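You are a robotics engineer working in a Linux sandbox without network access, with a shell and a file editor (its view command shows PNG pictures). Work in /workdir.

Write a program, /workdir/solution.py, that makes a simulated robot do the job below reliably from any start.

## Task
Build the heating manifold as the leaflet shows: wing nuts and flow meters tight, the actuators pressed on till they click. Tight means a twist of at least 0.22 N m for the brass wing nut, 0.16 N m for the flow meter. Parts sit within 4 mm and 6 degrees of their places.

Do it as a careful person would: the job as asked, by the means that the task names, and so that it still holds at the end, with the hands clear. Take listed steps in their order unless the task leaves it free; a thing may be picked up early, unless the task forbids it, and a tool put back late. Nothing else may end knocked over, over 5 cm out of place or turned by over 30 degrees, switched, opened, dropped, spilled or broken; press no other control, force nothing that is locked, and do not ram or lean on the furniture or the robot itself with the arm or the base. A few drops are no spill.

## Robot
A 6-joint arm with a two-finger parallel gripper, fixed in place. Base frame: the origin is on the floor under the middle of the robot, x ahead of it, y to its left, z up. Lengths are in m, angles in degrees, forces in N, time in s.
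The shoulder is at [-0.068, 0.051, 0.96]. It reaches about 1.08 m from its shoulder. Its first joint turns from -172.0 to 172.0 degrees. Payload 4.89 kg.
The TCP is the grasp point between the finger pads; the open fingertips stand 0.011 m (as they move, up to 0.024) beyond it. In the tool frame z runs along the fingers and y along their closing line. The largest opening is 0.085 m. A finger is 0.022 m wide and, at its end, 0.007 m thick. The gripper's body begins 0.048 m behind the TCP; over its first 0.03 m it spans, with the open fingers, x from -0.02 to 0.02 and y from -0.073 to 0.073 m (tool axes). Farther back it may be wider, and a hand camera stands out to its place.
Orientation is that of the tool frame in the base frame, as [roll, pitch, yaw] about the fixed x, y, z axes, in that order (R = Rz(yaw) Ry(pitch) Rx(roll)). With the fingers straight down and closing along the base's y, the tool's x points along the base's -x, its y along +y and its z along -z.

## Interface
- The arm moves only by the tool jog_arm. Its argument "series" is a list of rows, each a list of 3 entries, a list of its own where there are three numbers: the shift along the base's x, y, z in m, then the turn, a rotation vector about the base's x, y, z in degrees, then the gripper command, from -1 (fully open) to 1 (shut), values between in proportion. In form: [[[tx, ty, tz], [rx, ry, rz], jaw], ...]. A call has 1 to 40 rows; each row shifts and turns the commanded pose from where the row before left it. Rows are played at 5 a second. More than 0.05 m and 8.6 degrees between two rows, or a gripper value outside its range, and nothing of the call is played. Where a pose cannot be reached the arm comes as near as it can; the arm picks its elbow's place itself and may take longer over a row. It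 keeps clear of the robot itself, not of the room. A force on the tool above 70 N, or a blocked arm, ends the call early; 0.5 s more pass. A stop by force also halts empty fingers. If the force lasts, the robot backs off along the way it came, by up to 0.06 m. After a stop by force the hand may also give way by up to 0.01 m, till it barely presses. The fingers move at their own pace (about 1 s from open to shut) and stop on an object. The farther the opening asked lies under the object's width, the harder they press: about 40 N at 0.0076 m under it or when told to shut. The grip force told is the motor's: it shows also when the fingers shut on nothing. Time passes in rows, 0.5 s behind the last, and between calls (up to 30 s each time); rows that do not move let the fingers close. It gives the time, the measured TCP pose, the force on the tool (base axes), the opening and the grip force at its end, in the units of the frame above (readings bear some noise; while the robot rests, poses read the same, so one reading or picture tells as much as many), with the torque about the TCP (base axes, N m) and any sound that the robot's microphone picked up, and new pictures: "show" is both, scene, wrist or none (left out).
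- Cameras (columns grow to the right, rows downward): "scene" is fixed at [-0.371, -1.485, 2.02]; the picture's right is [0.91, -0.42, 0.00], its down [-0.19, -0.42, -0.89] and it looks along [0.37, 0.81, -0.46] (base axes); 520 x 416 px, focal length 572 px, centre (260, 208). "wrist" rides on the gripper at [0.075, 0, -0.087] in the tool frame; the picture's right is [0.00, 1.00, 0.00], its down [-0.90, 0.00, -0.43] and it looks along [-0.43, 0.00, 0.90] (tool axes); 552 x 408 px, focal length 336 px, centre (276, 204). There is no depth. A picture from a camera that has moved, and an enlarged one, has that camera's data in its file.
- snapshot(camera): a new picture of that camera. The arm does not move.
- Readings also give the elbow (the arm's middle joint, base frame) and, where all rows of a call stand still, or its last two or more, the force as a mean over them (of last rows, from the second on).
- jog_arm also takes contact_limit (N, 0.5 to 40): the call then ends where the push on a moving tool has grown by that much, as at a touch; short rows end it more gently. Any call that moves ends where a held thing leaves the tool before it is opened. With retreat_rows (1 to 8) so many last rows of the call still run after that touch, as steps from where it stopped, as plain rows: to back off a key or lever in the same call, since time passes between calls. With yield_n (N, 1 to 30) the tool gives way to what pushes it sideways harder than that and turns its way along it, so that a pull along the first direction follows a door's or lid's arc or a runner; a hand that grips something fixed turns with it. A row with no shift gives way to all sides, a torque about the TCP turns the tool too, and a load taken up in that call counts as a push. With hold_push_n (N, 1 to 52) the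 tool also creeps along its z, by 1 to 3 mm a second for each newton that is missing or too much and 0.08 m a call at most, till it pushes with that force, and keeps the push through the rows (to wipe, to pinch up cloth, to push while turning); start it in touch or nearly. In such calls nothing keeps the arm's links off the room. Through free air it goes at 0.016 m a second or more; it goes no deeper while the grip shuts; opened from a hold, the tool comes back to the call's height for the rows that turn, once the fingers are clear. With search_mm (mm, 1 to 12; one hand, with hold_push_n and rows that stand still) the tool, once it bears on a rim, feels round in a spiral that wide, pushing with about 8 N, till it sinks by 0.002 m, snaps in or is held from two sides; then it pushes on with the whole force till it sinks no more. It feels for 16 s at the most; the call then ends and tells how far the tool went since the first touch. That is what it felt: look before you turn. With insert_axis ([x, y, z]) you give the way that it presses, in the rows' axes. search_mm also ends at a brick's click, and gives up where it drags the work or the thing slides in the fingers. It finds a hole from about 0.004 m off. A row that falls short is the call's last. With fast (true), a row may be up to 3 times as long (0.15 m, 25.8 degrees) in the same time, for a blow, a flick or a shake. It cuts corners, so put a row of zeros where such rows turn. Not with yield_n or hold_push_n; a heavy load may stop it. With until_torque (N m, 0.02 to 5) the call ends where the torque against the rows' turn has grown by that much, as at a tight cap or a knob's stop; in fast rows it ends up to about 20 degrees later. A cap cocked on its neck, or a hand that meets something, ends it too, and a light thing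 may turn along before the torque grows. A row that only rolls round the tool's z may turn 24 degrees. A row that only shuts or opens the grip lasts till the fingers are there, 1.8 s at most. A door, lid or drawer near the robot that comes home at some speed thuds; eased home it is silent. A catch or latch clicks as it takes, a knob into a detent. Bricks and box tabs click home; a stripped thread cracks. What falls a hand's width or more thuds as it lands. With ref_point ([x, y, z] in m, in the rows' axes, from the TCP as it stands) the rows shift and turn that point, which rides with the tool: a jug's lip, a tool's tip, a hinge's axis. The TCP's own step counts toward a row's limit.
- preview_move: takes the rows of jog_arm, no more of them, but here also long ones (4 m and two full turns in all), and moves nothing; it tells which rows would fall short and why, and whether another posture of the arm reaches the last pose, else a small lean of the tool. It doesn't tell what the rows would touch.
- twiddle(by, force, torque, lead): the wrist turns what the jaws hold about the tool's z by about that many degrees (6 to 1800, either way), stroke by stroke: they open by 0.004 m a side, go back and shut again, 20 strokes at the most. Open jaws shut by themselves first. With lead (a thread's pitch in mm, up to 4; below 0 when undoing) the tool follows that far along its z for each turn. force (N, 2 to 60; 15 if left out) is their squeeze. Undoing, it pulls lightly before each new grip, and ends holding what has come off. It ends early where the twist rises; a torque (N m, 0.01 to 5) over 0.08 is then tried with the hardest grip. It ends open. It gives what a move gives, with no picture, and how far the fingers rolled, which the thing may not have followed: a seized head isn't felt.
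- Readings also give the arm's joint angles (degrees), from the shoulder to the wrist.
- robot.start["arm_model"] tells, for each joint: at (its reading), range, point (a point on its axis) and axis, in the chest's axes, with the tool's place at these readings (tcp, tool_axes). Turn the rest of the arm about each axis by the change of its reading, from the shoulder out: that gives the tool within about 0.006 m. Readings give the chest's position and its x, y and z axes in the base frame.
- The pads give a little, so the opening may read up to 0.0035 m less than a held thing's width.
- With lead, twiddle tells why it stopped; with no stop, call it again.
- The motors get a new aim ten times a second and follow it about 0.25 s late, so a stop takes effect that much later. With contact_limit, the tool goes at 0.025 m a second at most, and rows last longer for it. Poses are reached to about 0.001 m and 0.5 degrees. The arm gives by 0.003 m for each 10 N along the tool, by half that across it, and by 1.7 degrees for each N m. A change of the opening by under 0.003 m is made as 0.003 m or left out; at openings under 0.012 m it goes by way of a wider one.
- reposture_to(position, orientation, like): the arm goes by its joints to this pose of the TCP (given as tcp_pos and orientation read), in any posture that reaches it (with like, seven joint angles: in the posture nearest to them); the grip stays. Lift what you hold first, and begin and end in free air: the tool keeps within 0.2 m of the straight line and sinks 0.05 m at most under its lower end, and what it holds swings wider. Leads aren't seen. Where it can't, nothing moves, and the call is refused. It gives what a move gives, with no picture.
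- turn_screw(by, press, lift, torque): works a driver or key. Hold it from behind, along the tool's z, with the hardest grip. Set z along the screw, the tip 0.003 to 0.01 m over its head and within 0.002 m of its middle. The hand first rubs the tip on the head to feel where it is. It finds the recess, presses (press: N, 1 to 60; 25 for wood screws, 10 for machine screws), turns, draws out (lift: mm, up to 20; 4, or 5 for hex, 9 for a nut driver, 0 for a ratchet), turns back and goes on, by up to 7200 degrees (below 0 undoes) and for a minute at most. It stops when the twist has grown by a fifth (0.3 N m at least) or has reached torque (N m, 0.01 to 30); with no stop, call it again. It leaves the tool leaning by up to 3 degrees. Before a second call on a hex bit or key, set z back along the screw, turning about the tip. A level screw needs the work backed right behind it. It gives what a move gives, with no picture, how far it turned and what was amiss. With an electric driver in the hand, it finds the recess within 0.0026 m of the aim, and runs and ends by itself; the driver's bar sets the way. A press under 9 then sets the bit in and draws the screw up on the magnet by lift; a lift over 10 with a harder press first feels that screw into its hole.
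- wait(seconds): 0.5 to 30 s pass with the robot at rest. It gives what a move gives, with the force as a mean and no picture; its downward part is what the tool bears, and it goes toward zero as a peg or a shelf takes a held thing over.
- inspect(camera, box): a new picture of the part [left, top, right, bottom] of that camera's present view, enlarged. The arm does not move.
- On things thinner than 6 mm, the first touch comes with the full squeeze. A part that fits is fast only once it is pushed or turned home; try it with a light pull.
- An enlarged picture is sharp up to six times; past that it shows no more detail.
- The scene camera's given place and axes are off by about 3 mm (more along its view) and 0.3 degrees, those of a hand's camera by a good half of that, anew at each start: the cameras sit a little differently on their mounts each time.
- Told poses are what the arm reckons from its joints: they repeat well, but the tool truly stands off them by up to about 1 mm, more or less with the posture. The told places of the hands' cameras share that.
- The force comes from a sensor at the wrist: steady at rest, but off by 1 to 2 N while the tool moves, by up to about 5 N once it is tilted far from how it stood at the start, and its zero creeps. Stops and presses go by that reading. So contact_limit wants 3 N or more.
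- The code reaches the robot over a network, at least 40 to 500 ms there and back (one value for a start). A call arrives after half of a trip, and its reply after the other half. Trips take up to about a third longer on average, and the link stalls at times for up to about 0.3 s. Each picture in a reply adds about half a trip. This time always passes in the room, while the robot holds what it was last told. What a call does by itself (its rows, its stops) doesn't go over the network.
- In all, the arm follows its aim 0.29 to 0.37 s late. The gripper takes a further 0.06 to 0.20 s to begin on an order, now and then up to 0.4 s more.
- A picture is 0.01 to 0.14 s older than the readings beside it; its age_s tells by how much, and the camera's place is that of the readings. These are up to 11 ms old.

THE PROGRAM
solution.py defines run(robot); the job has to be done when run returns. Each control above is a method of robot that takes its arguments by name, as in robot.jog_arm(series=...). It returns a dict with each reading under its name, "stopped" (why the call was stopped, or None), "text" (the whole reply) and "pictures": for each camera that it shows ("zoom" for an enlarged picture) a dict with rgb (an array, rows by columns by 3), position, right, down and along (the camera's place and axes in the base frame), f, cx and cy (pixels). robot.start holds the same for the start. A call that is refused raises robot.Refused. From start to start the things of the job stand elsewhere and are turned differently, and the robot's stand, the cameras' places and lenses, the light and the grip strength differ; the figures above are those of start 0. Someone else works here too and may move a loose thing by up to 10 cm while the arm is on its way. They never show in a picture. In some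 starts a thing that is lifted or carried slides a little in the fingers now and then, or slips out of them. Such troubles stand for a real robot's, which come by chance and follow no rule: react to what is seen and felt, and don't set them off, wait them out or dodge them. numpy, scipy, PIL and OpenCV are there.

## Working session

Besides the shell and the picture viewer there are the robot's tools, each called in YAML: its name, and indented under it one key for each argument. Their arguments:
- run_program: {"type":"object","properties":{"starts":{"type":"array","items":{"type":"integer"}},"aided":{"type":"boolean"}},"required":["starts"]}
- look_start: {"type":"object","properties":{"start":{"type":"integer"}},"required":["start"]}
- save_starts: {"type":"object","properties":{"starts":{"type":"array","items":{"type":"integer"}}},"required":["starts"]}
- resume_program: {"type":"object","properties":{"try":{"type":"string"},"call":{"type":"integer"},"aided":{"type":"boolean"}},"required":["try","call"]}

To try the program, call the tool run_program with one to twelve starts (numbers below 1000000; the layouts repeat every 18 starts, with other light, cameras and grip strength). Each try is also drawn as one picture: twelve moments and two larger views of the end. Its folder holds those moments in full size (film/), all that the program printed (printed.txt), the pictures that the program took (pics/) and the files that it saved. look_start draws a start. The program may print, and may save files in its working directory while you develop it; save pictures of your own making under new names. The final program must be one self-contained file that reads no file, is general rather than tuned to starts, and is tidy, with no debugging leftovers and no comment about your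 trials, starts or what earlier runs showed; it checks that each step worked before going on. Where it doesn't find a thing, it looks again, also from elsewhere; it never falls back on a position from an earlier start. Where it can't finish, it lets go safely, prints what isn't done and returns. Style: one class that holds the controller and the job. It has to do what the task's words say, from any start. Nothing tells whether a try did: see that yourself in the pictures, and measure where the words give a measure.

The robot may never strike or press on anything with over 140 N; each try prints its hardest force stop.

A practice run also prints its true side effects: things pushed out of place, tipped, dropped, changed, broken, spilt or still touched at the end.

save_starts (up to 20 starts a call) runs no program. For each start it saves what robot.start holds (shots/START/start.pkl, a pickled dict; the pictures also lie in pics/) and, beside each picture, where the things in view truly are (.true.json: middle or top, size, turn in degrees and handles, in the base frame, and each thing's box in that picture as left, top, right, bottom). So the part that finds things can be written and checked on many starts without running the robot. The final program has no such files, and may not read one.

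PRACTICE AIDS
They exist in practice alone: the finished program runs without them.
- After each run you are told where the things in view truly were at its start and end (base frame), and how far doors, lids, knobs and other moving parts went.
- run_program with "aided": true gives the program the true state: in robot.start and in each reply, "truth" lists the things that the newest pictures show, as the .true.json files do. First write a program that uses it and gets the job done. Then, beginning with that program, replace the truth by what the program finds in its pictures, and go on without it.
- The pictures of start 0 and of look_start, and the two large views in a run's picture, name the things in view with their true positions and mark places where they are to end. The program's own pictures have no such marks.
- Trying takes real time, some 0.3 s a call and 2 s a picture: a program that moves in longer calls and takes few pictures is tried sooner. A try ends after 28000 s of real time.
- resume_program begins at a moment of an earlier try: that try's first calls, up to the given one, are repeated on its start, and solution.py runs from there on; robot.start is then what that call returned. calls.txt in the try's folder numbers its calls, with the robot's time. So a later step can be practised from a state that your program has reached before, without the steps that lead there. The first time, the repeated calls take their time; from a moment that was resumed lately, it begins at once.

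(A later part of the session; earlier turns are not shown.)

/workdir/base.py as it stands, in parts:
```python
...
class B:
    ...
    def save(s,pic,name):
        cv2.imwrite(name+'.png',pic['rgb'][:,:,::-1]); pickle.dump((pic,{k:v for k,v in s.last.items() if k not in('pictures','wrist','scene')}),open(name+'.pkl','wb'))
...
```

run_program:
  starts: [200,201,202,203,204,205]
  aided: false

```text
start 200: the program ran to its end; ended at 1678 s after 597 calls; force stops 0; side effects: none; picture: runs/047_start200/film.png
truly, at the start (base frame, m): manifold frame middle [0.565, 0.611, 0.785], turned -45.0 degrees; flow bar middle [0.386, 0.478, 0.78], turned -48.0 degrees; return bar middle [0.443, 0.53, 0.78], turned -48.0 degrees; bar clamp middle [0.908, 0.532, 0.75], turned 19.0 degrees; bar clamp middle [0.703, 0.301, 0.75], turned -46.0 degrees; brass wing nut middle [0.608, 0.29, 0.748], turned -62.0 degrees; brass wing nut middle [0.537, 0.304, 0.748], turned 2.0 degrees; valve actuator middle [0.791, 0.254, 0.761], turned 35.0 degrees; valve actuator middle [0.685, 0.191, 0.761], turned -56.0 degrees; valve actuator middle [0.689, 0.416, 0.761], turned -57.0 degrees; flow meter middle [0.227, 0.858, 0.752], turned -64.0 degrees; valve actuator middle [0.831, 0.342, 0.761], turned 106.0 degrees
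truly, at the end (base frame, m): manifold frame middle [0.565, 0.61, 0.785], turned -45.0 degrees; flow bar middle [0.585, 0.653, 0.794], turned -45.0 degrees; return bar middle [0.521, 0.592, 0.794], turned -45.0 degrees; bar clamp middle [0.661, 0.515, 0.809], turned -45.0 degrees; bar clamp middle [0.47, 0.707, 0.809], turned 135.0 degrees; lock ring middle [0.579, 0.659, 0.843], turned 44.0 degrees; lock ring middle [0.614, 0.624, 0.843], turned -124.0 degrees; lock ring middle [0.649, 0.588, 0.843], turned -155.0 degrees; lock ring middle [0.544, 0.695, 0.843], turned -178.0 degrees; brass wing nut middle [0.66, 0.515, 0.83], turned -17.0 degrees; brass wing nut middle [0.469, 0.706, 0.83], turned 61.0 degrees; flow meter middle [0.544, 0.694, 0.843], turned -120.0 degrees; valve actuator middle [0.586, 0.526, 0.838], turned -76.0 degrees; flow meter middle [0.65, 0.588, 0.843], turned -102.0 degrees; valve actuator middle [0.515, 0.597, 0.838], turned -60.0 degrees; flow meter middle [0.615, 0.624, 0.843], turned -137.0 degrees

start 201: the program ran to its end; ended at 1840 s after 899 calls; force stops 0; side effects: none; picture: runs/047_start201/film.png
truly, at the start (base frame, m): manifold frame middle [0.47, 0.612, 0.785], turned -45.0 degrees; flow bar middle [0.311, 0.473, 0.78], turned -46.0 degrees; return bar middle [0.367, 0.527, 0.78], turned -46.0 degrees; bar clamp middle [0.628, 0.364, 0.75], turned -133.0 degrees; bar clamp middle [0.548, 0.289, 0.75], turned 143.0 degrees; lock ring middle [0.254, 0.968, 0.747], turned 24.0 degrees; lock ring middle [0.106, 0.86, 0.747], turned -39.0 degrees; lock ring middle [0.485, 0.798, 0.747], turned 129.0 degrees; lock ring middle [0.266, 0.74, 0.747], turned 101.0 degrees; brass wing nut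 middle [0.641, 0.232, 0.748], turned 160.0 degrees; flow meter middle [0.066, 0.713, 0.752], turned 127.0 degrees; valve actuator middle [0.739, 0.458, 0.761], turned -94.0 degrees; flow meter middle [0.447, 0.878, 0.752], turned -76.0 degrees; valve actuator middle [0.821, 0.49, 0.761], turned 42.0 degrees; flow meter middle [0.194, 0.784, 0.752], turned -118.0 degrees; valve actuator middle [0.639, 0.636, 0.761], turned 38.0 degrees
truly, at the end (base frame, m): manifold frame middle [0.47, 0.611, 0.785], turned -45.0 degrees; flow bar middle [0.489, 0.655, 0.794], turned -45.0 degrees; return bar middle [0.426, 0.591, 0.794], turned -45.0 degrees; bar clamp middle [0.566, 0.516, 0.809], turned 135.0 degrees; bar clamp middle [0.374, 0.707, 0.809], turned 135.0 degrees; lock ring middle [0.554, 0.591, 0.843], turned 68.0 degrees; lock ring middle [0.519, 0.626, 0.843], turned -89.0 degrees; lock ring middle [0.484, 0.661, 0.843], turned 85.0 degrees; lock ring middle [0.449, 0.696, 0.843], turned 49.0 degrees; brass wing nut middle [0.565, 0.516, 0.83], turned -75.0 degrees; brass wing nut middle [0.374, 0.707, 0.83], turned 11.0 degrees; flow meter middle [0.484, 0.661, 0.843], turned 175.0 degrees; valve actuator middle [0.42, 0.597, 0.838], turned -60.0 degrees; flow meter middle [0.555, 0.59, 0.843], turned -75.0 degrees; valve actuator middle [0.456, 0.562, 0.838], turned 156.0 degrees; flow meter middle [0.448, 0.696, 0.843], turned 167.0 degrees

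start 202: the program ran to its end; ended at 1466 s after 595 calls; force stops 0; side effects: none; picture: runs/047_start202/film.png
truly, at the start (base frame, m): manifold frame middle [0.541, 0.541, 0.785], turned -45.0 degrees; flow bar middle [0.35, 0.412, 0.78], turned -45.0 degrees; return bar middle [0.405, 0.468, 0.78], turned -45.0 degrees; bar clamp middle [0.58, 0.281, 0.75], turned -30.0 degrees; bar clamp middle [0.709, 0.094, 0.75], turned -154.0 degrees; brass wing nut middle [0.645, 0.181, 0.748], turned 128.0 degrees; valve actuator middle [0.838, 0.517, 0.761], turned 43.0 degrees; valve actuator middle [0.805, 0.397, 0.761], turned 128.0 degrees; valve actuator middle [0.79, 0.276, 0.761], turned 1.0 degrees; valve actuator middle [0.722, 0.207, 0.761], turned -17.0 degrees
truly, at the end (base frame, m): manifold frame middle [0.541, 0.541, 0.785], turned -45.0 degrees; flow bar middle [0.56, 0.585, 0.794], turned -45.0 degrees; return bar middle [0.497, 0.521, 0.794], turned -45.0 degrees; bar clamp middle [0.636, 0.446, 0.809], turned 135.0 degrees; bar clamp middle [0.445, 0.638, 0.809], turned 135.0 degrees; lock ring middle [0.625, 0.519, 0.843], turned -121.0 degrees; lock ring middle [0.554, 0.591, 0.843], turned 69.0 degrees; lock ring middle [0.518, 0.626, 0.843], turned 20.0 degrees; lock ring middle [0.589, 0.556, 0.843], turned -64.0 degrees; brass wing nut middle [0.636, 0.445, 0.83], turned -35.0 degrees; brass wing nut middle [0.445, 0.636, 0.83], turned 51.0 degrees; flow meter middle [0.589, 0.555, 0.843], turned -117.0 degrees; valve actuator middle [0.562, 0.455, 0.838], turned -69.0 degrees; flow meter middle [0.554, 0.59, 0.843], turned -119.0 degrees; valve actuator middle [0.456, 0.562, 0.838], turned 119.0 degrees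; flow meter middle [0.519, 0.626, 0.843], turned 122.0 degrees

start 203: the program ran to its end; ended at 1587 s after 611 calls; force stops 0; side effects: none; picture: runs/047_start203/film.png
truly, at the start (base frame, m): manifold frame middle [0.632, -0.229, 0.785], turned -85.0 degrees; flow bar middle [0.406, -0.243, 0.78], turned -90.0 degrees; return bar middle [0.484, -0.243, 0.78], turned -90.0 degrees; bar clamp middle [0.46, -0.484, 0.75], turned -89.0 degrees; bar clamp middle [0.442, -0.551, 0.75], turned -71.0 degrees; lock ring middle [0.541, 0.136, 0.747], turned 144.0 degrees; lock ring middle [0.546, 0.059, 0.747], turned 131.0 degrees; lock ring middle [0.853, -0.079, 0.747], turned 33.0 degrees; lock ring middle [0.763, 0.039, 0.747], turned -98.0 degrees; brass wing nut middle [0.638, -0.673, 0.748], turned -160.0 degrees; brass wing nut middle [0.518, -0.665, 0.748], turned 116.0 degrees; flow meter middle [0.473, 0.068, 0.752], turned 151.0 degrees; valve actuator middle [0.7, -0.49, 0.761], turned -73.0 degrees; flow meter middle [0.556, -0.004, 0.752], turned 10.0 degrees; valve actuator middle [0.558, -0.749, 0.761], turned -65.0 degrees; valve actuator middle [0.617, -0.563, 0.761], turned 178.0 degrees
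truly, at the end (base frame, m): manifold frame middle [0.631, -0.229, 0.785], turned -86.0 degrees; flow bar middle [0.675, -0.209, 0.794], turned -86.0 degrees; return bar middle [0.585, -0.215, 0.794], turned -85.0 degrees; bar clamp middle [0.642, -0.364, 0.809], turned 95.0 degrees; bar clamp middle [0.621, -0.094, 0.809], turned 95.0 degrees; lock ring middle [0.678, -0.25, 0.843], turned 67.0 degrees; lock ring middle [0.682, -0.3, 0.843], turned 44.0 degrees; lock ring middle [0.67, -0.151, 0.843], turned -61.0 degrees; lock ring middle [0.674, -0.201, 0.843], turned 167.0 degrees; brass wing nut middle [0.621, -0.094, 0.83], turned -119.0 degrees; brass wing nut middle [0.642, -0.363, 0.83], turned -70.0 degrees; flow meter middle [0.67, -0.151, 0.843], turned -17.0 degrees; valve actuator middle [0.585, -0.207, 0.838], turned -115.0 degrees; flow meter middle [0.682, -0.301, 0.843], turned -159.0 degrees; valve actuator middle [0.593, -0.307, 0.838], turned -91.0 degrees; flow meter middle [0.678, -0.251, 0.843], turned 159.0 degrees

start 204: the program ran to its end; ended at 1306 s after 570 calls; force stops 0; side effects: none; picture: runs/047_start204/film.png
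truly, at the start (base frame, m): manifold frame middle [0.541, 0.541, 0.785], turned -45.0 degrees; flow bar middle [0.4, 0.367, 0.78], turned -42.0 degrees; return bar middle [0.452, 0.425, 0.78], turned -42.0 degrees; bar clamp middle [0.631, 0.251, 0.75], turned -46.0 degrees; bar clamp middle [0.751, 0.263, 0.75], turned -53.0 degrees; lock ring middle [0.195, 0.751, 0.747], turned 138.0 degrees; lock ring middle [0.232, 0.519, 0.747], turned 3.0 degrees; lock ring middle [0.145, 0.869, 0.747], turned -137.0 degrees; brass wing nut middle [0.64, 0.363, 0.748], turned 37.0 degrees; brass wing nut middle [0.73, 0.356, 0.748], turned 153.0 degrees; flow meter middle [0.117, 0.709, 0.752], turned -16.0 degrees; valve actuator middle [0.922, 0.247, 0.761], turned 97.0 degrees; flow meter middle [0.238, 0.697, 0.752], turned -140.0 degrees; valve actuator middle [0.768, 0.453, 0.761], turned 145.0 degrees; flow meter middle [0.319, 0.614, 0.752], turned -145.0 degrees; valve actuator middle [0.855, 0.363, 0.761], turned 147.0 degrees
truly, at the end (base frame, m): manifold frame middle [0.541, 0.541, 0.785], turned -45.0 degrees; flow bar middle [0.56, 0.585, 0.794], turned -45.0 degrees; return bar middle [0.496, 0.523, 0.794], turned -45.0 degrees; bar clamp middle [0.636, 0.446, 0.809], turned 135.0 degrees; bar clamp middle [0.446, 0.637, 0.809], turned 135.0 degrees; lock ring middle [0.59, 0.555, 0.843], turned 92.0 degrees; lock ring middle [0.555, 0.59, 0.843], turned -44.0 degrees; lock ring middle [0.626, 0.52, 0.843], turned -85.0 degrees; lock ring middle [0.52, 0.627, 0.843], turned 180.0 degrees; brass wing nut middle [0.445, 0.637, 0.83], turned -35.0 degrees; brass wing nut middle [0.636, 0.446, 0.83], turned -16.0 degrees; flow meter middle [0.555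, 0.591, 0.843], turned -117.0 degrees; valve actuator middle [0.526, 0.493, 0.838], turned -62.0 degrees; flow meter middle [0.625, 0.52, 0.843], turned -88.0 degrees; valve actuator middle [0.561, 0.457, 0.838], turned -108.0 degrees; flow meter middle [0.59, 0.555, 0.843], turned -168.0 degrees

start 205: the program ran to its end; ended at 1333 s after 564 calls; force stops 0; side effects: none; picture: runs/047_start205/film.png
truly, at the start (base frame, m): manifold frame middle [0.505, 0.506, 0.785], turned -45.0 degrees; flow bar middle [0.349, 0.355, 0.78], turned -46.0 degrees; return bar middle [0.405, 0.409, 0.78], turned -46.0 degrees; bar clamp middle [0.848, 0.433, 0.75], turned -54.0 degrees; bar clamp middle [0.664, 0.239, 0.75], turned 64.0 degrees; lock ring middle [0.108, 0.654, 0.747], turned 24.0 degrees; lock ring middle [0.211, 0.585, 0.747], turned 117.0 degrees; lock ring middle [0.225, 0.679, 0.747], turned 37.0 degrees; lock ring middle [0.035, 0.713, 0.747], turned -117.0 degrees; brass wing nut middle [0.573, 0.157, 0.748], turned -66.0 degrees; brass wing nut middle [0.688, 0.346, 0.748], turned -40.0 degrees; flow meter middle [0.273, 0.64, 0.752], turned -140.0 degrees; valve actuator middle [0.814, 0.218, 0.761], turned -69.0 degrees; flow meter middle [0.187, 0.75, 0.752], turned 105.0 degrees; valve actuator middle [0.721, 0.437, 0.761], turned -141.0 degrees; flow meter middle [0.329, 0.674, 0.752], turned -117.0 degrees
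truly, at the end (base frame, m): manifold frame middle [0.506, 0.506, 0.785], turned -45.0 degrees; flow bar middle [0.525, 0.55, 0.794], turned -45.0 degrees; return bar middle [0.462, 0.487, 0.794], turned -45.0 degrees; bar clamp middle [0.602, 0.411, 0.809], turned 135.0 degrees; bar clamp middle [0.41, 0.602, 0.809], turned -45.0 degrees; lock ring middle [0.483, 0.591, 0.843], turned -22.0 degrees; lock ring middle [0.519, 0.555, 0.843], turned 70.0 degrees; lock ring middle [0.554, 0.52, 0.843], turned -8.0 degrees; lock ring middle [0.59, 0.485, 0.843], turned -159.0 degrees; brass wing nut middle [0.601, 0.411, 0.83], turned -26.0 degrees; brass wing nut middle [0.41, 0.602, 0.83], turned -34.0 degrees; flow meter middle [0.484, 0.591, 0.843], turned 107.0 degrees; valve actuator middle [0.421, 0.528, 0.838], turned 75.0 degrees; flow meter middle [0.519, 0.556, 0.843], turned -120.0 degrees; valve actuator middle [0.527, 0.422, 0.838], turned -59.0 degrees; flow meter middle [0.59, 0.485, 0.843], turned -44.0 degrees
```

```bash
cd /workdir && for s in 200 201 202 203 204 205; do echo "== $s"; cat runs/047_start$s/printed.txt | head -5; done; ls runs/047_start200 runs/047_start200/film; ls runs/047_start200/pics | tail -4
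```

```text
== 200
== 201
== 202
== 203
== 204
== 205
runs/047_start200:
calls.txt
film
film.png
pics
printed.txt
solution.py

runs/047_start200/film:
00_0s.png
01_56s.png
02_98s.png
03_161s.png
04_266s.png
05_376s.png
06_582s.png
07_769s.png
08_949s.png
09_1169s.png
10_1366s.png
11_1678s.png
658_wrist.json
658_wrist.png
660_wrist.json
660_wrist.png
```

View /workdir/runs/047_start201/film.png

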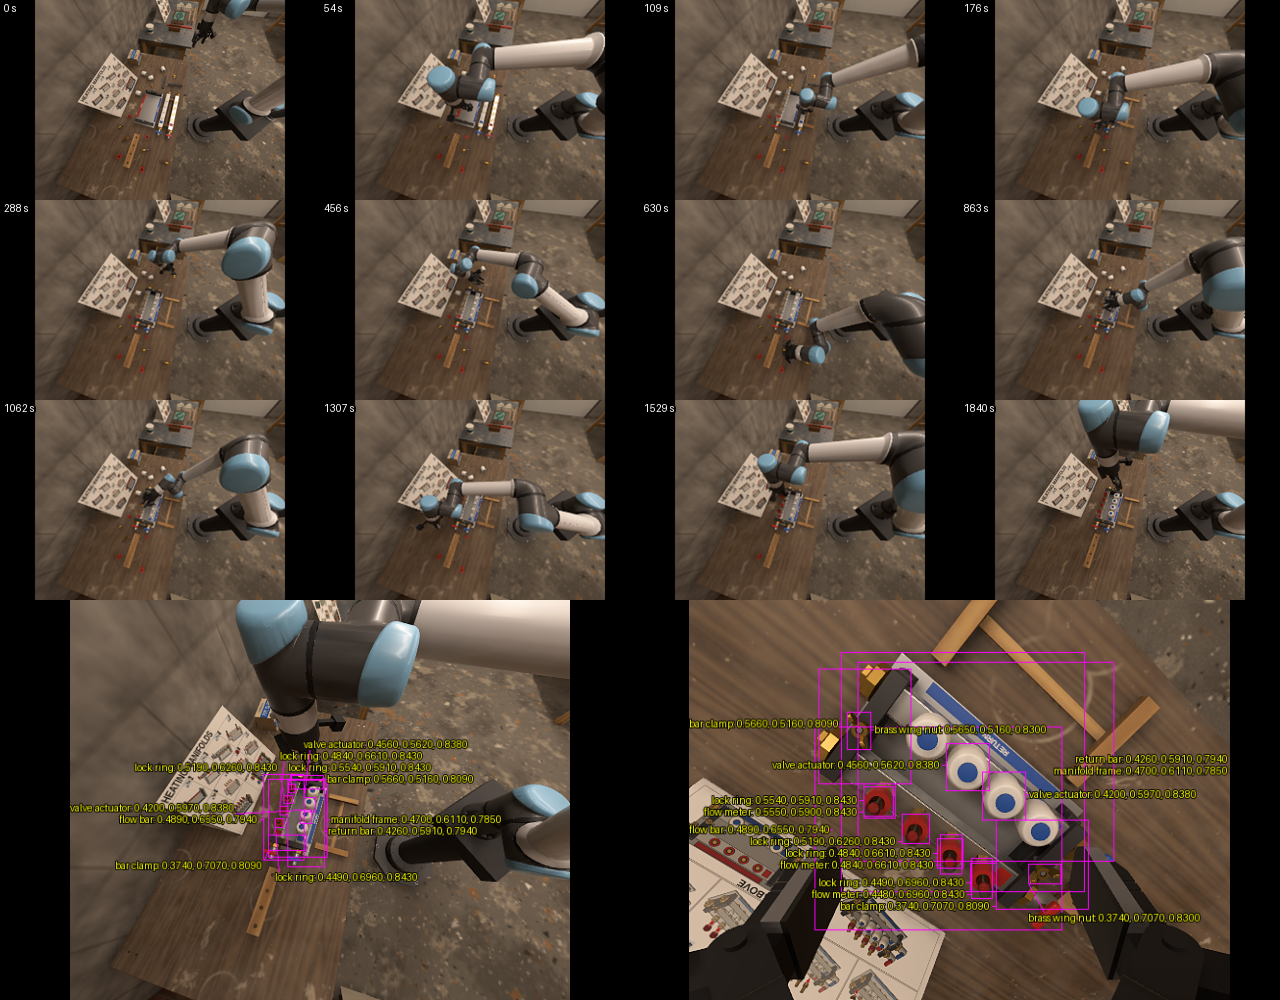

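```bash
cd /workdir && cat > /tmp/ends.py <<'EOF'
import sys,glob,os
from PIL import Image, ImageDraw
out,runs=sys.argv[1],sys.argv[2:]
W,H=552,408; cols=3; rows=-(-len(runs)//cols)
m=Image.new('RGB',(W*cols,H*rows))
for k,r in enumerate(runs):
    f=sorted(glob.glob(f'runs/{r}/pics/*_wrist.png'),key=lambda p:int(os.path.basename(p).split('_')[0]))[-1]
    im=Image.open(f).convert('RGB').resize((W,H)); ImageDraw.Draw(im).text((4,4),r,fill=(255,255,0)); m.paste(im,(k%cols*W,k//cols*H))
m.save(f'pics/{out}.png')
EOF
python3 /tmp/ends.py ends047 047_start20{0,1,2,3,4,5}
```

```text
(no output)
```

View /workdir/pics/ends047.png

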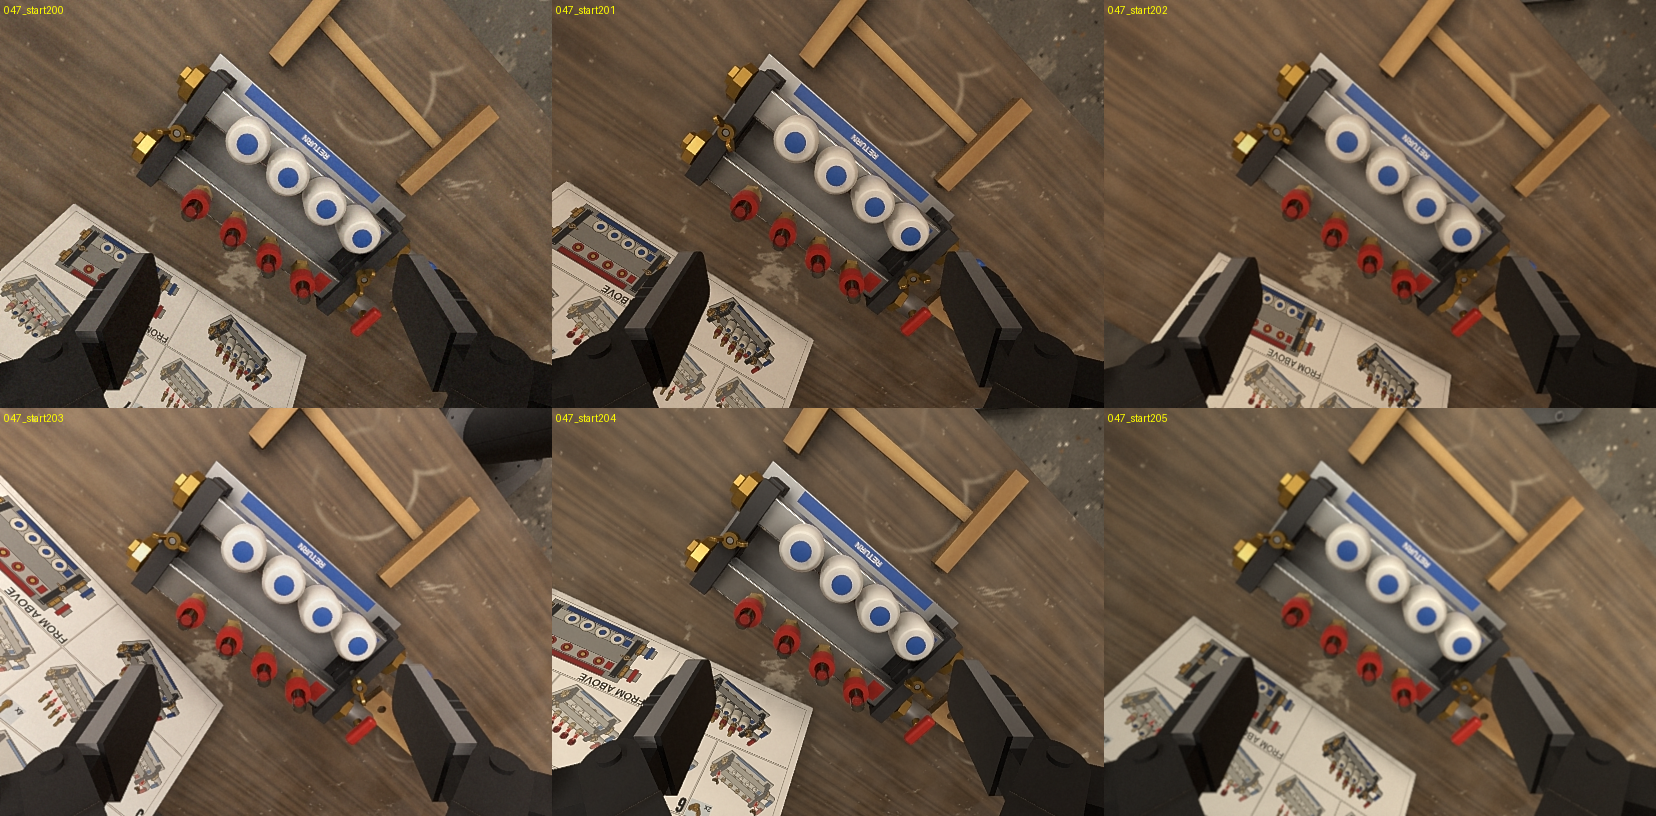

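run_program:
  starts: [206,207,208,209,210,211]
  aided: false

```text
start 206: the program ran to its end; ended at 1431 s after 620 calls; force stops 0; side effects: none; picture: runs/048_start206/film.png
truly, at the start (base frame, m): manifold frame middle [0.576, 0.577, 0.785], turned -45.0 degrees; flow bar middle [0.434, 0.408, 0.78], turned -47.0 degrees; return bar middle [0.491, 0.461, 0.78], turned -47.0 degrees; bar clamp middle [0.62, 0.175, 0.75], turned -137.0 degrees; bar clamp middle [0.752, 0.191, 0.75], turned 153.0 degrees; lock ring middle [0.268, 0.602, 0.747], turned 150.0 degrees; lock ring middle [0.293, 0.731, 0.747], turned 84.0 degrees; lock ring middle [0.313, 0.665, 0.747], turned -159.0 degrees; lock ring middle [0.275, 0.807, 0.747], turned -128.0 degrees; brass wing nut middle [0.649, 0.265, 0.748], turned 89.0 degrees; brass wing nut middle [0.745, 0.293, 0.748], turned 101.0 degrees; flow meter middle [0.362, 0.691, 0.752], turned -52.0 degrees; valve actuator middle [0.776, 0.371, 0.761], turned 66.0 degrees; flow meter middle [0.364, 0.746, 0.751], turned -145.0 degrees; valve actuator middle [0.893, 0.433, 0.761], turned 73.0 degrees; flow meter middle [0.197, 0.878, 0.752], turned 79.0 degrees
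truly, at the end (base frame, m): manifold frame middle [0.576, 0.576, 0.785], turned -45.0 degrees; flow bar middle [0.596, 0.62, 0.794], turned -45.0 degrees; return bar middle [0.532, 0.556, 0.794], turned -45.0 degrees; bar clamp middle [0.481, 0.673, 0.809], turned 135.0 degrees; bar clamp middle [0.671, 0.482, 0.809], turned -45.0 degrees; lock ring middle [0.661, 0.556, 0.843], turned 114.0 degrees; lock ring middle [0.59, 0.626, 0.843], turned 45.0 degrees; lock ring middle [0.625, 0.591, 0.843], turned 157.0 degrees; lock ring middle [0.554, 0.661, 0.843], turned -178.0 degrees; brass wing nut middle [0.48, 0.672, 0.83], turned 50.0 degrees; brass wing nut middle [0.671, 0.481, 0.83], turned 105.0 degrees; flow meter middle [0.661, 0.555, 0.843], turned -105.0 degrees; valve actuator middle [0.527, 0.562, 0.838], turned -60.0 degrees; flow meter middle [0.626, 0.591, 0.843], turned -75.0 degrees; valve actuator middle [0.598, 0.491, 0.838], turned -51.0 degrees; flow meter middle [0.59, 0.626, 0.843], turned -75.0 degrees

start 207: the program ran to its end; ended at 1577 s after 628 calls; force stops 0; side effects: none; picture: runs/048_start207/film.png
truly, at the start (base frame, m): manifold frame middle [0.521, 0.588, 0.785], turned -49.0 degrees; flow bar middle [0.353, 0.433, 0.78], turned -45.0 degrees; return bar middle [0.408, 0.489, 0.78], turned -45.0 degrees; bar clamp middle [0.702, 0.295, 0.75], turned 1.0 degrees; bar clamp middle [0.534, 0.261, 0.75], turned -74.0 degrees; lock ring middle [0.129, 0.618, 0.747], turned 40.0 degrees; lock ring middle [0.093, 0.706, 0.747], turned -154.0 degrees; brass wing nut middle [0.759, 0.203, 0.748], turned 0.0 degrees; brass wing nut middle [0.877, 0.532, 0.748], turned -157.0 degrees; valve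 actuator middle [0.698, 0.093, 0.761], turned -129.0 degrees; valve actuator middle [0.764, 0.576, 0.761], turned 111.0 degrees; flow meter middle [0.19, 0.714, 0.752], turned 22.0 degrees; valve actuator middle [0.616, 0.357, 0.761], turned 133.0 degrees; flow meter middle [0.294, 0.773, 0.754], turned -113.0 degrees; valve actuator middle [0.723, 0.49, 0.761], turned -132.0 degrees; timber rest middle [0.392, 0.449, 0.75], turned -45.0 degrees
truly, at the end (base frame, m): manifold frame middle [0.521, 0.587, 0.785], turned -49.0 degrees; flow bar middle [0.545, 0.63, 0.794], turned -49.0 degrees; return bar middle [0.475, 0.572, 0.794], turned -49.0 degrees; bar clamp middle [0.434, 0.69, 0.809], turned -50.0 degrees; bar clamp middle [0.609, 0.485, 0.809], turned 130.0 degrees; lock ring middle [0.571, 0.597, 0.843], turned 23.0 degrees; lock ring middle [0.605, 0.56, 0.843], turned -5.0 degrees; lock ring middle [0.54, 0.636, 0.843], turned 150.0 degrees; lock ring middle [0.507, 0.673, 0.843], turned -95.0 degrees; brass wing nut middle [0.433, 0.689, 0.83], turned 60.0 degrees; brass wing nut middle [0.609, 0.485, 0.83], turned 88.0 degrees; flow meter middle [0.605, 0.56, 0.843], turned -112.0 degrees; valve actuator middle [0.438, 0.616, 0.838], turned -122.0 degrees; flow meter middle [0.539, 0.636, 0.843], turned 174.0 degrees; valve actuator middle [0.535, 0.502, 0.838], turned -73.0 degrees; flow meter middle [0.507, 0.674, 0.843], turned -107.0 degrees

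start 208: the program ran to its end; ended at 1532 s after 621 calls; force stops 0; side effects: none; picture: runs/048_start208/film.png
truly, at the start (base frame, m): manifold frame middle [0.505, 0.506, 0.785], turned -45.0 degrees; flow bar middle [0.353, 0.363, 0.78], turned -45.0 degrees; return bar middle [0.408, 0.418, 0.78], turned -45.0 degrees; bar clamp middle [0.682, 0.295, 0.75], turned 153.0 degrees; bar clamp middle [0.624, 0.065, 0.75], turned 57.0 degrees; lock ring middle [0.109, 0.783, 0.747], turned -32.0 degrees; lock ring middle [0.548, 0.812, 0.747], turned -101.0 degrees; lock ring middle [0.278, 0.636, 0.747], turned -167.0 degrees; lock ring middle [0.133, 0.644, 0.747], turned -116.0 degrees; brass wing nut middle [0.515, 0.185, 0.748], turned 155.0 degrees; brass wing nut middle [0.602, 0.191, 0.748], turned -107.0 degrees; flow meter middle [0.168, 0.549, 0.752], turned -161.0 degrees; valve actuator middle [0.891, 0.233, 0.761], turned 121.0 degrees; flow meter middle [0.504, 0.698, 0.752], turned -86.0 degrees; valve actuator middle [0.769, 0.221, 0.761], turned -52.0 degrees; flow meter middle [0.388, 0.901, 0.752], turned -61.0 degrees
truly, at the end (base frame, m): manifold frame middle [0.506, 0.506, 0.785], turned -45.0 degrees; flow bar middle [0.525, 0.551, 0.794], turned -45.0 degrees; return bar middle [0.461, 0.487, 0.794], turned -45.0 degrees; bar clamp middle [0.41, 0.603, 0.809], turned -45.0 degrees; bar clamp middle [0.601, 0.412, 0.809], turned -46.0 degrees; lock ring middle [0.483, 0.592, 0.843], turned -81.0 degrees; lock ring middle [0.59, 0.486, 0.843], turned -68.0 degrees; lock ring middle [0.519, 0.557, 0.843], turned 157.0 degrees; lock ring middle [0.554, 0.521, 0.843], turned -158.0 degrees; brass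 wing nut middle [0.601, 0.411, 0.83], turned 18.0 degrees; brass wing nut middle [0.41, 0.601, 0.83], turned -28.0 degrees; flow meter middle [0.519, 0.556, 0.843], turned -114.0 degrees; valve actuator middle [0.42, 0.528, 0.838], turned 115.0 degrees; flow meter middle [0.59, 0.486, 0.843], turned -42.0 degrees; valve actuator middle [0.456, 0.492, 0.838], turned -61.0 degrees; flow meter middle [0.484, 0.592, 0.843], turned 92.0 degrees

start 209: the program ran to its end; ended at 1480 s after 594 calls; force stops 0; side effects: none; picture: runs/048_start209/film.png
truly, at the start (base frame, m): manifold frame middle [0.473, 0.575, 0.785], turned -47.0 degrees; flow bar middle [0.28, 0.466, 0.78], turned -45.0 degrees; return bar middle [0.335, 0.521, 0.78], turned -45.0 degrees; bar clamp middle [0.507, 0.294, 0.75], turned -40.0 degrees; bar clamp middle [0.536, 0.203, 0.75], turned 127.0 degrees; lock ring middle [0.138, 0.637, 0.747], turned -126.0 degrees; lock ring middle [0.335, 0.853, 0.747], turned -167.0 degrees; lock ring middle [0.051, 0.79, 0.747], turned -84.0 degrees; lock ring middle [0.249, 0.905, 0.747], turned 23.0 degrees; brass wing nut middle [0.669, 0.195, 0.748], turned -74.0 degrees; brass wing nut middle [0.627, 0.092, 0.748], turned -117.0 degrees; flow meter middle [0.312, 0.712, 0.752], turned -78.0 degrees; valve actuator middle [0.805, 0.442, 0.761], turned 19.0 degrees; flow meter middle [0.036, 0.696, 0.751], turned -71.0 degrees; valve actuator middle [0.723, 0.473, 0.761], turned 63.0 degrees; flow meter middle [0.059, 0.873, 0.752], turned -159.0 degrees
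truly, at the end (base frame, m): manifold frame middle [0.473, 0.575, 0.785], turned -47.0 degrees; flow bar middle [0.494, 0.618, 0.794], turned -47.0 degrees; return bar middle [0.429, 0.558, 0.794], turned -47.0 degrees; bar clamp middle [0.381, 0.675, 0.809], turned 132.0 degrees; bar clamp middle [0.566, 0.477, 0.809], turned -47.0 degrees; lock ring middle [0.523, 0.588, 0.843], turned -157.0 degrees; lock ring middle [0.454, 0.661, 0.843], turned 156.0 degrees; lock ring middle [0.489, 0.625, 0.843], turned -133.0 degrees; lock ring middle [0.556, 0.551, 0.843], turned -24.0 degrees; brass wing nut middle [0.565, 0.476, 0.83], turned -46.0 degrees; brass wing nut middle [0.381, 0.674, 0.83], turned -10.0 degrees; flow meter middle [0.557, 0.551, 0.843], turned -61.0 degrees; valve actuator middle [0.491, 0.49, 0.838], turned -53.0 degrees; flow meter middle [0.489, 0.624, 0.843], turned -105.0 degrees; valve actuator middle [0.457, 0.527, 0.838], turned -61.0 degrees; flow meter middle [0.455, 0.661, 0.843], turned -150.0 degrees

start 210: the program ran to its end; ended at 1615 s after 572 calls; force stops 0; side effects: none; picture: runs/048_start210/film.png
truly, at the start (base frame, m): manifold frame middle [0.632, 0.431, 0.785], turned -44.0 degrees; flow bar middle [0.473, 0.254, 0.78], turned -36.0 degrees; return bar middle [0.518, 0.318, 0.78], turned -36.0 degrees; bar clamp middle [0.653, 0.118, 0.75], turned 134.0 degrees; bar clamp middle [0.718, 0.093, 0.75], turned -47.0 degrees; lock ring middle [0.406, 0.779, 0.747], turned -75.0 degrees; lock ring middle [0.215, 0.624, 0.747], turned 39.0 degrees; lock ring middle [0.239, 0.702, 0.747], turned -58.0 degrees; lock ring middle [0.502, 0.729, 0.747], turned 156.0 degrees; brass wing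 nut middle [0.702, 0.0, 0.748], turned -121.0 degrees; brass wing nut middle [0.777, 0.238, 0.748], turned 58.0 degrees; flow meter middle [0.278, 0.597, 0.752], turned 128.0 degrees; valve actuator middle [0.894, 0.105, 0.761], turned 98.0 degrees; flow meter middle [0.317, 0.472, 0.752], turned -47.0 degrees; valve actuator middle [1.035, 0.199, 0.761], turned -103.0 degrees; flow meter middle [0.24, 0.539, 0.752], turned 34.0 degrees
truly, at the end (base frame, m): manifold frame middle [0.632, 0.431, 0.785], turned -44.0 degrees; flow bar middle [0.65, 0.477, 0.794], turned -44.0 degrees; return bar middle [0.588, 0.412, 0.794], turned -44.0 degrees; bar clamp middle [0.728, 0.338, 0.809], turned -44.0 degrees; bar clamp middle [0.535, 0.526, 0.809], turned 136.0 degrees; lock ring middle [0.68, 0.447, 0.843], turned -112.0 degrees; lock ring middle [0.716, 0.412, 0.843], turned 1.0 degrees; lock ring middle [0.608, 0.517, 0.843], turned -112.0 degrees; lock ring middle [0.644, 0.482, 0.843], turned 113.0 degrees; brass wing nut middle [0.535, 0.525, 0.83], turned -46.0 degrees; brass wing nut middle [0.729, 0.338, 0.83], turned -32.0 degrees; flow meter middle [0.716, 0.412, 0.843], turned -118.0 degrees; valve actuator middle [0.582, 0.418, 0.838], turned -59.0 degrees; flow meter middle [0.645, 0.482, 0.843], turned -132.0 degrees; valve actuator middle [0.618, 0.383, 0.838], turned -74.0 degrees; flow meter middle [0.609, 0.517, 0.843], turned 110.0 degrees

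start 211: the program ran to its end; ended at 1485 s after 676 calls; force stops 0; side effects: none; picture: runs/048_start211/film.png
truly, at the start (base frame, m): manifold frame middle [0.456, 0.564, 0.785], turned 137.0 degrees; flow bar middle [0.323, 0.373, 0.78], turned -42.0 degrees; return bar middle [0.375, 0.431, 0.78], turned -42.0 degrees; bar clamp middle [0.639, 0.294, 0.75], turned -139.0 degrees; bar clamp middle [0.608, 0.206, 0.75], turned 34.0 degrees; lock ring middle [-0.008, 0.791, 0.747], turned -54.0 degrees; lock ring middle [0.085, 0.672, 0.747], turned 100.0 degrees; lock ring middle [0.349, 0.912, 0.747], turned -7.0 degrees; lock ring middle [0.161, 0.688, 0.747], turned -114.0 degrees; brass wing nut middle [0.705, 0.117, 0.748], turned 90.0 degrees; brass wing nut middle [0.85, 0.302, 0.748], turned 109.0 degrees; flow meter middle [0.418, 0.87, 0.752], turned -1.0 degrees; valve actuator middle [0.756, 0.368, 0.761], turned -147.0 degrees; flow meter middle [0.295, 0.836, 0.752], turned -56.0 degrees; valve actuator middle [0.752, 0.223, 0.761], turned -92.0 degrees; flow meter middle [0.352, 0.797, 0.752], turned 148.0 degrees
truly, at the end (base frame, m): manifold frame middle [0.457, 0.564, 0.785], turned 137.0 degrees; flow bar middle [0.439, 0.518, 0.794], turned 137.0 degrees; return bar middle [0.5, 0.584, 0.794], turned 137.0 degrees; bar clamp middle [0.555, 0.471, 0.809], turned -44.0 degrees; bar clamp middle [0.358, 0.656, 0.809], turned -43.0 degrees; lock ring middle [0.409, 0.546, 0.843], turned 90.0 degrees; lock ring middle [0.482, 0.478, 0.843], turned -129.0 degrees; lock ring middle [0.372, 0.581, 0.843], turned -119.0 degrees; lock ring middle [0.444, 0.513, 0.843], turned 26.0 degrees; brass wing nut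 middle [0.555, 0.472, 0.83], turned 154.0 degrees; brass wing nut middle [0.358, 0.656, 0.83], turned 131.0 degrees; flow meter middle [0.372, 0.581, 0.843], turned -146.0 degrees; valve actuator middle [0.506, 0.579, 0.838], turned 122.0 degrees; flow meter middle [0.408, 0.547, 0.843], turned -84.0 degrees; valve actuator middle [0.543, 0.545, 0.838], turned -101.0 degrees; flow meter middle [0.445, 0.513, 0.843], turned 76.0 degrees
```

```bash
cd /workdir && for s in 206 207 208 209 210 211; do echo "== $s $(wc -c < runs/048_start$s/printed.txt)"; done; python3 /tmp/ends.py ends048 048_start2{06,07,08,09,10,11}; head -3 runs/048_start206/calls.txt; cat runs/048_start206/pics/$(ls runs/048_start206/pics | grep json | head -1) | head -c 600
```

```text
== 206 0
== 207 0
== 208 0
== 209 0
== 210 0
== 211 0
1 2.5 s jog_arm
2 3.4 s jog_arm
3 6.5 s jog_arm
{"position": [0.4, 0.65, 1.4535], "right": [0.0776, -0.997, 0.0], "down": [-0.9687, -0.0754, -0.2363], "along": [0.2356, 0.0183, -0.9717], "f": 213.1, "cx": 260.0, "cy": 208.0, "age_s": 0.103}
```

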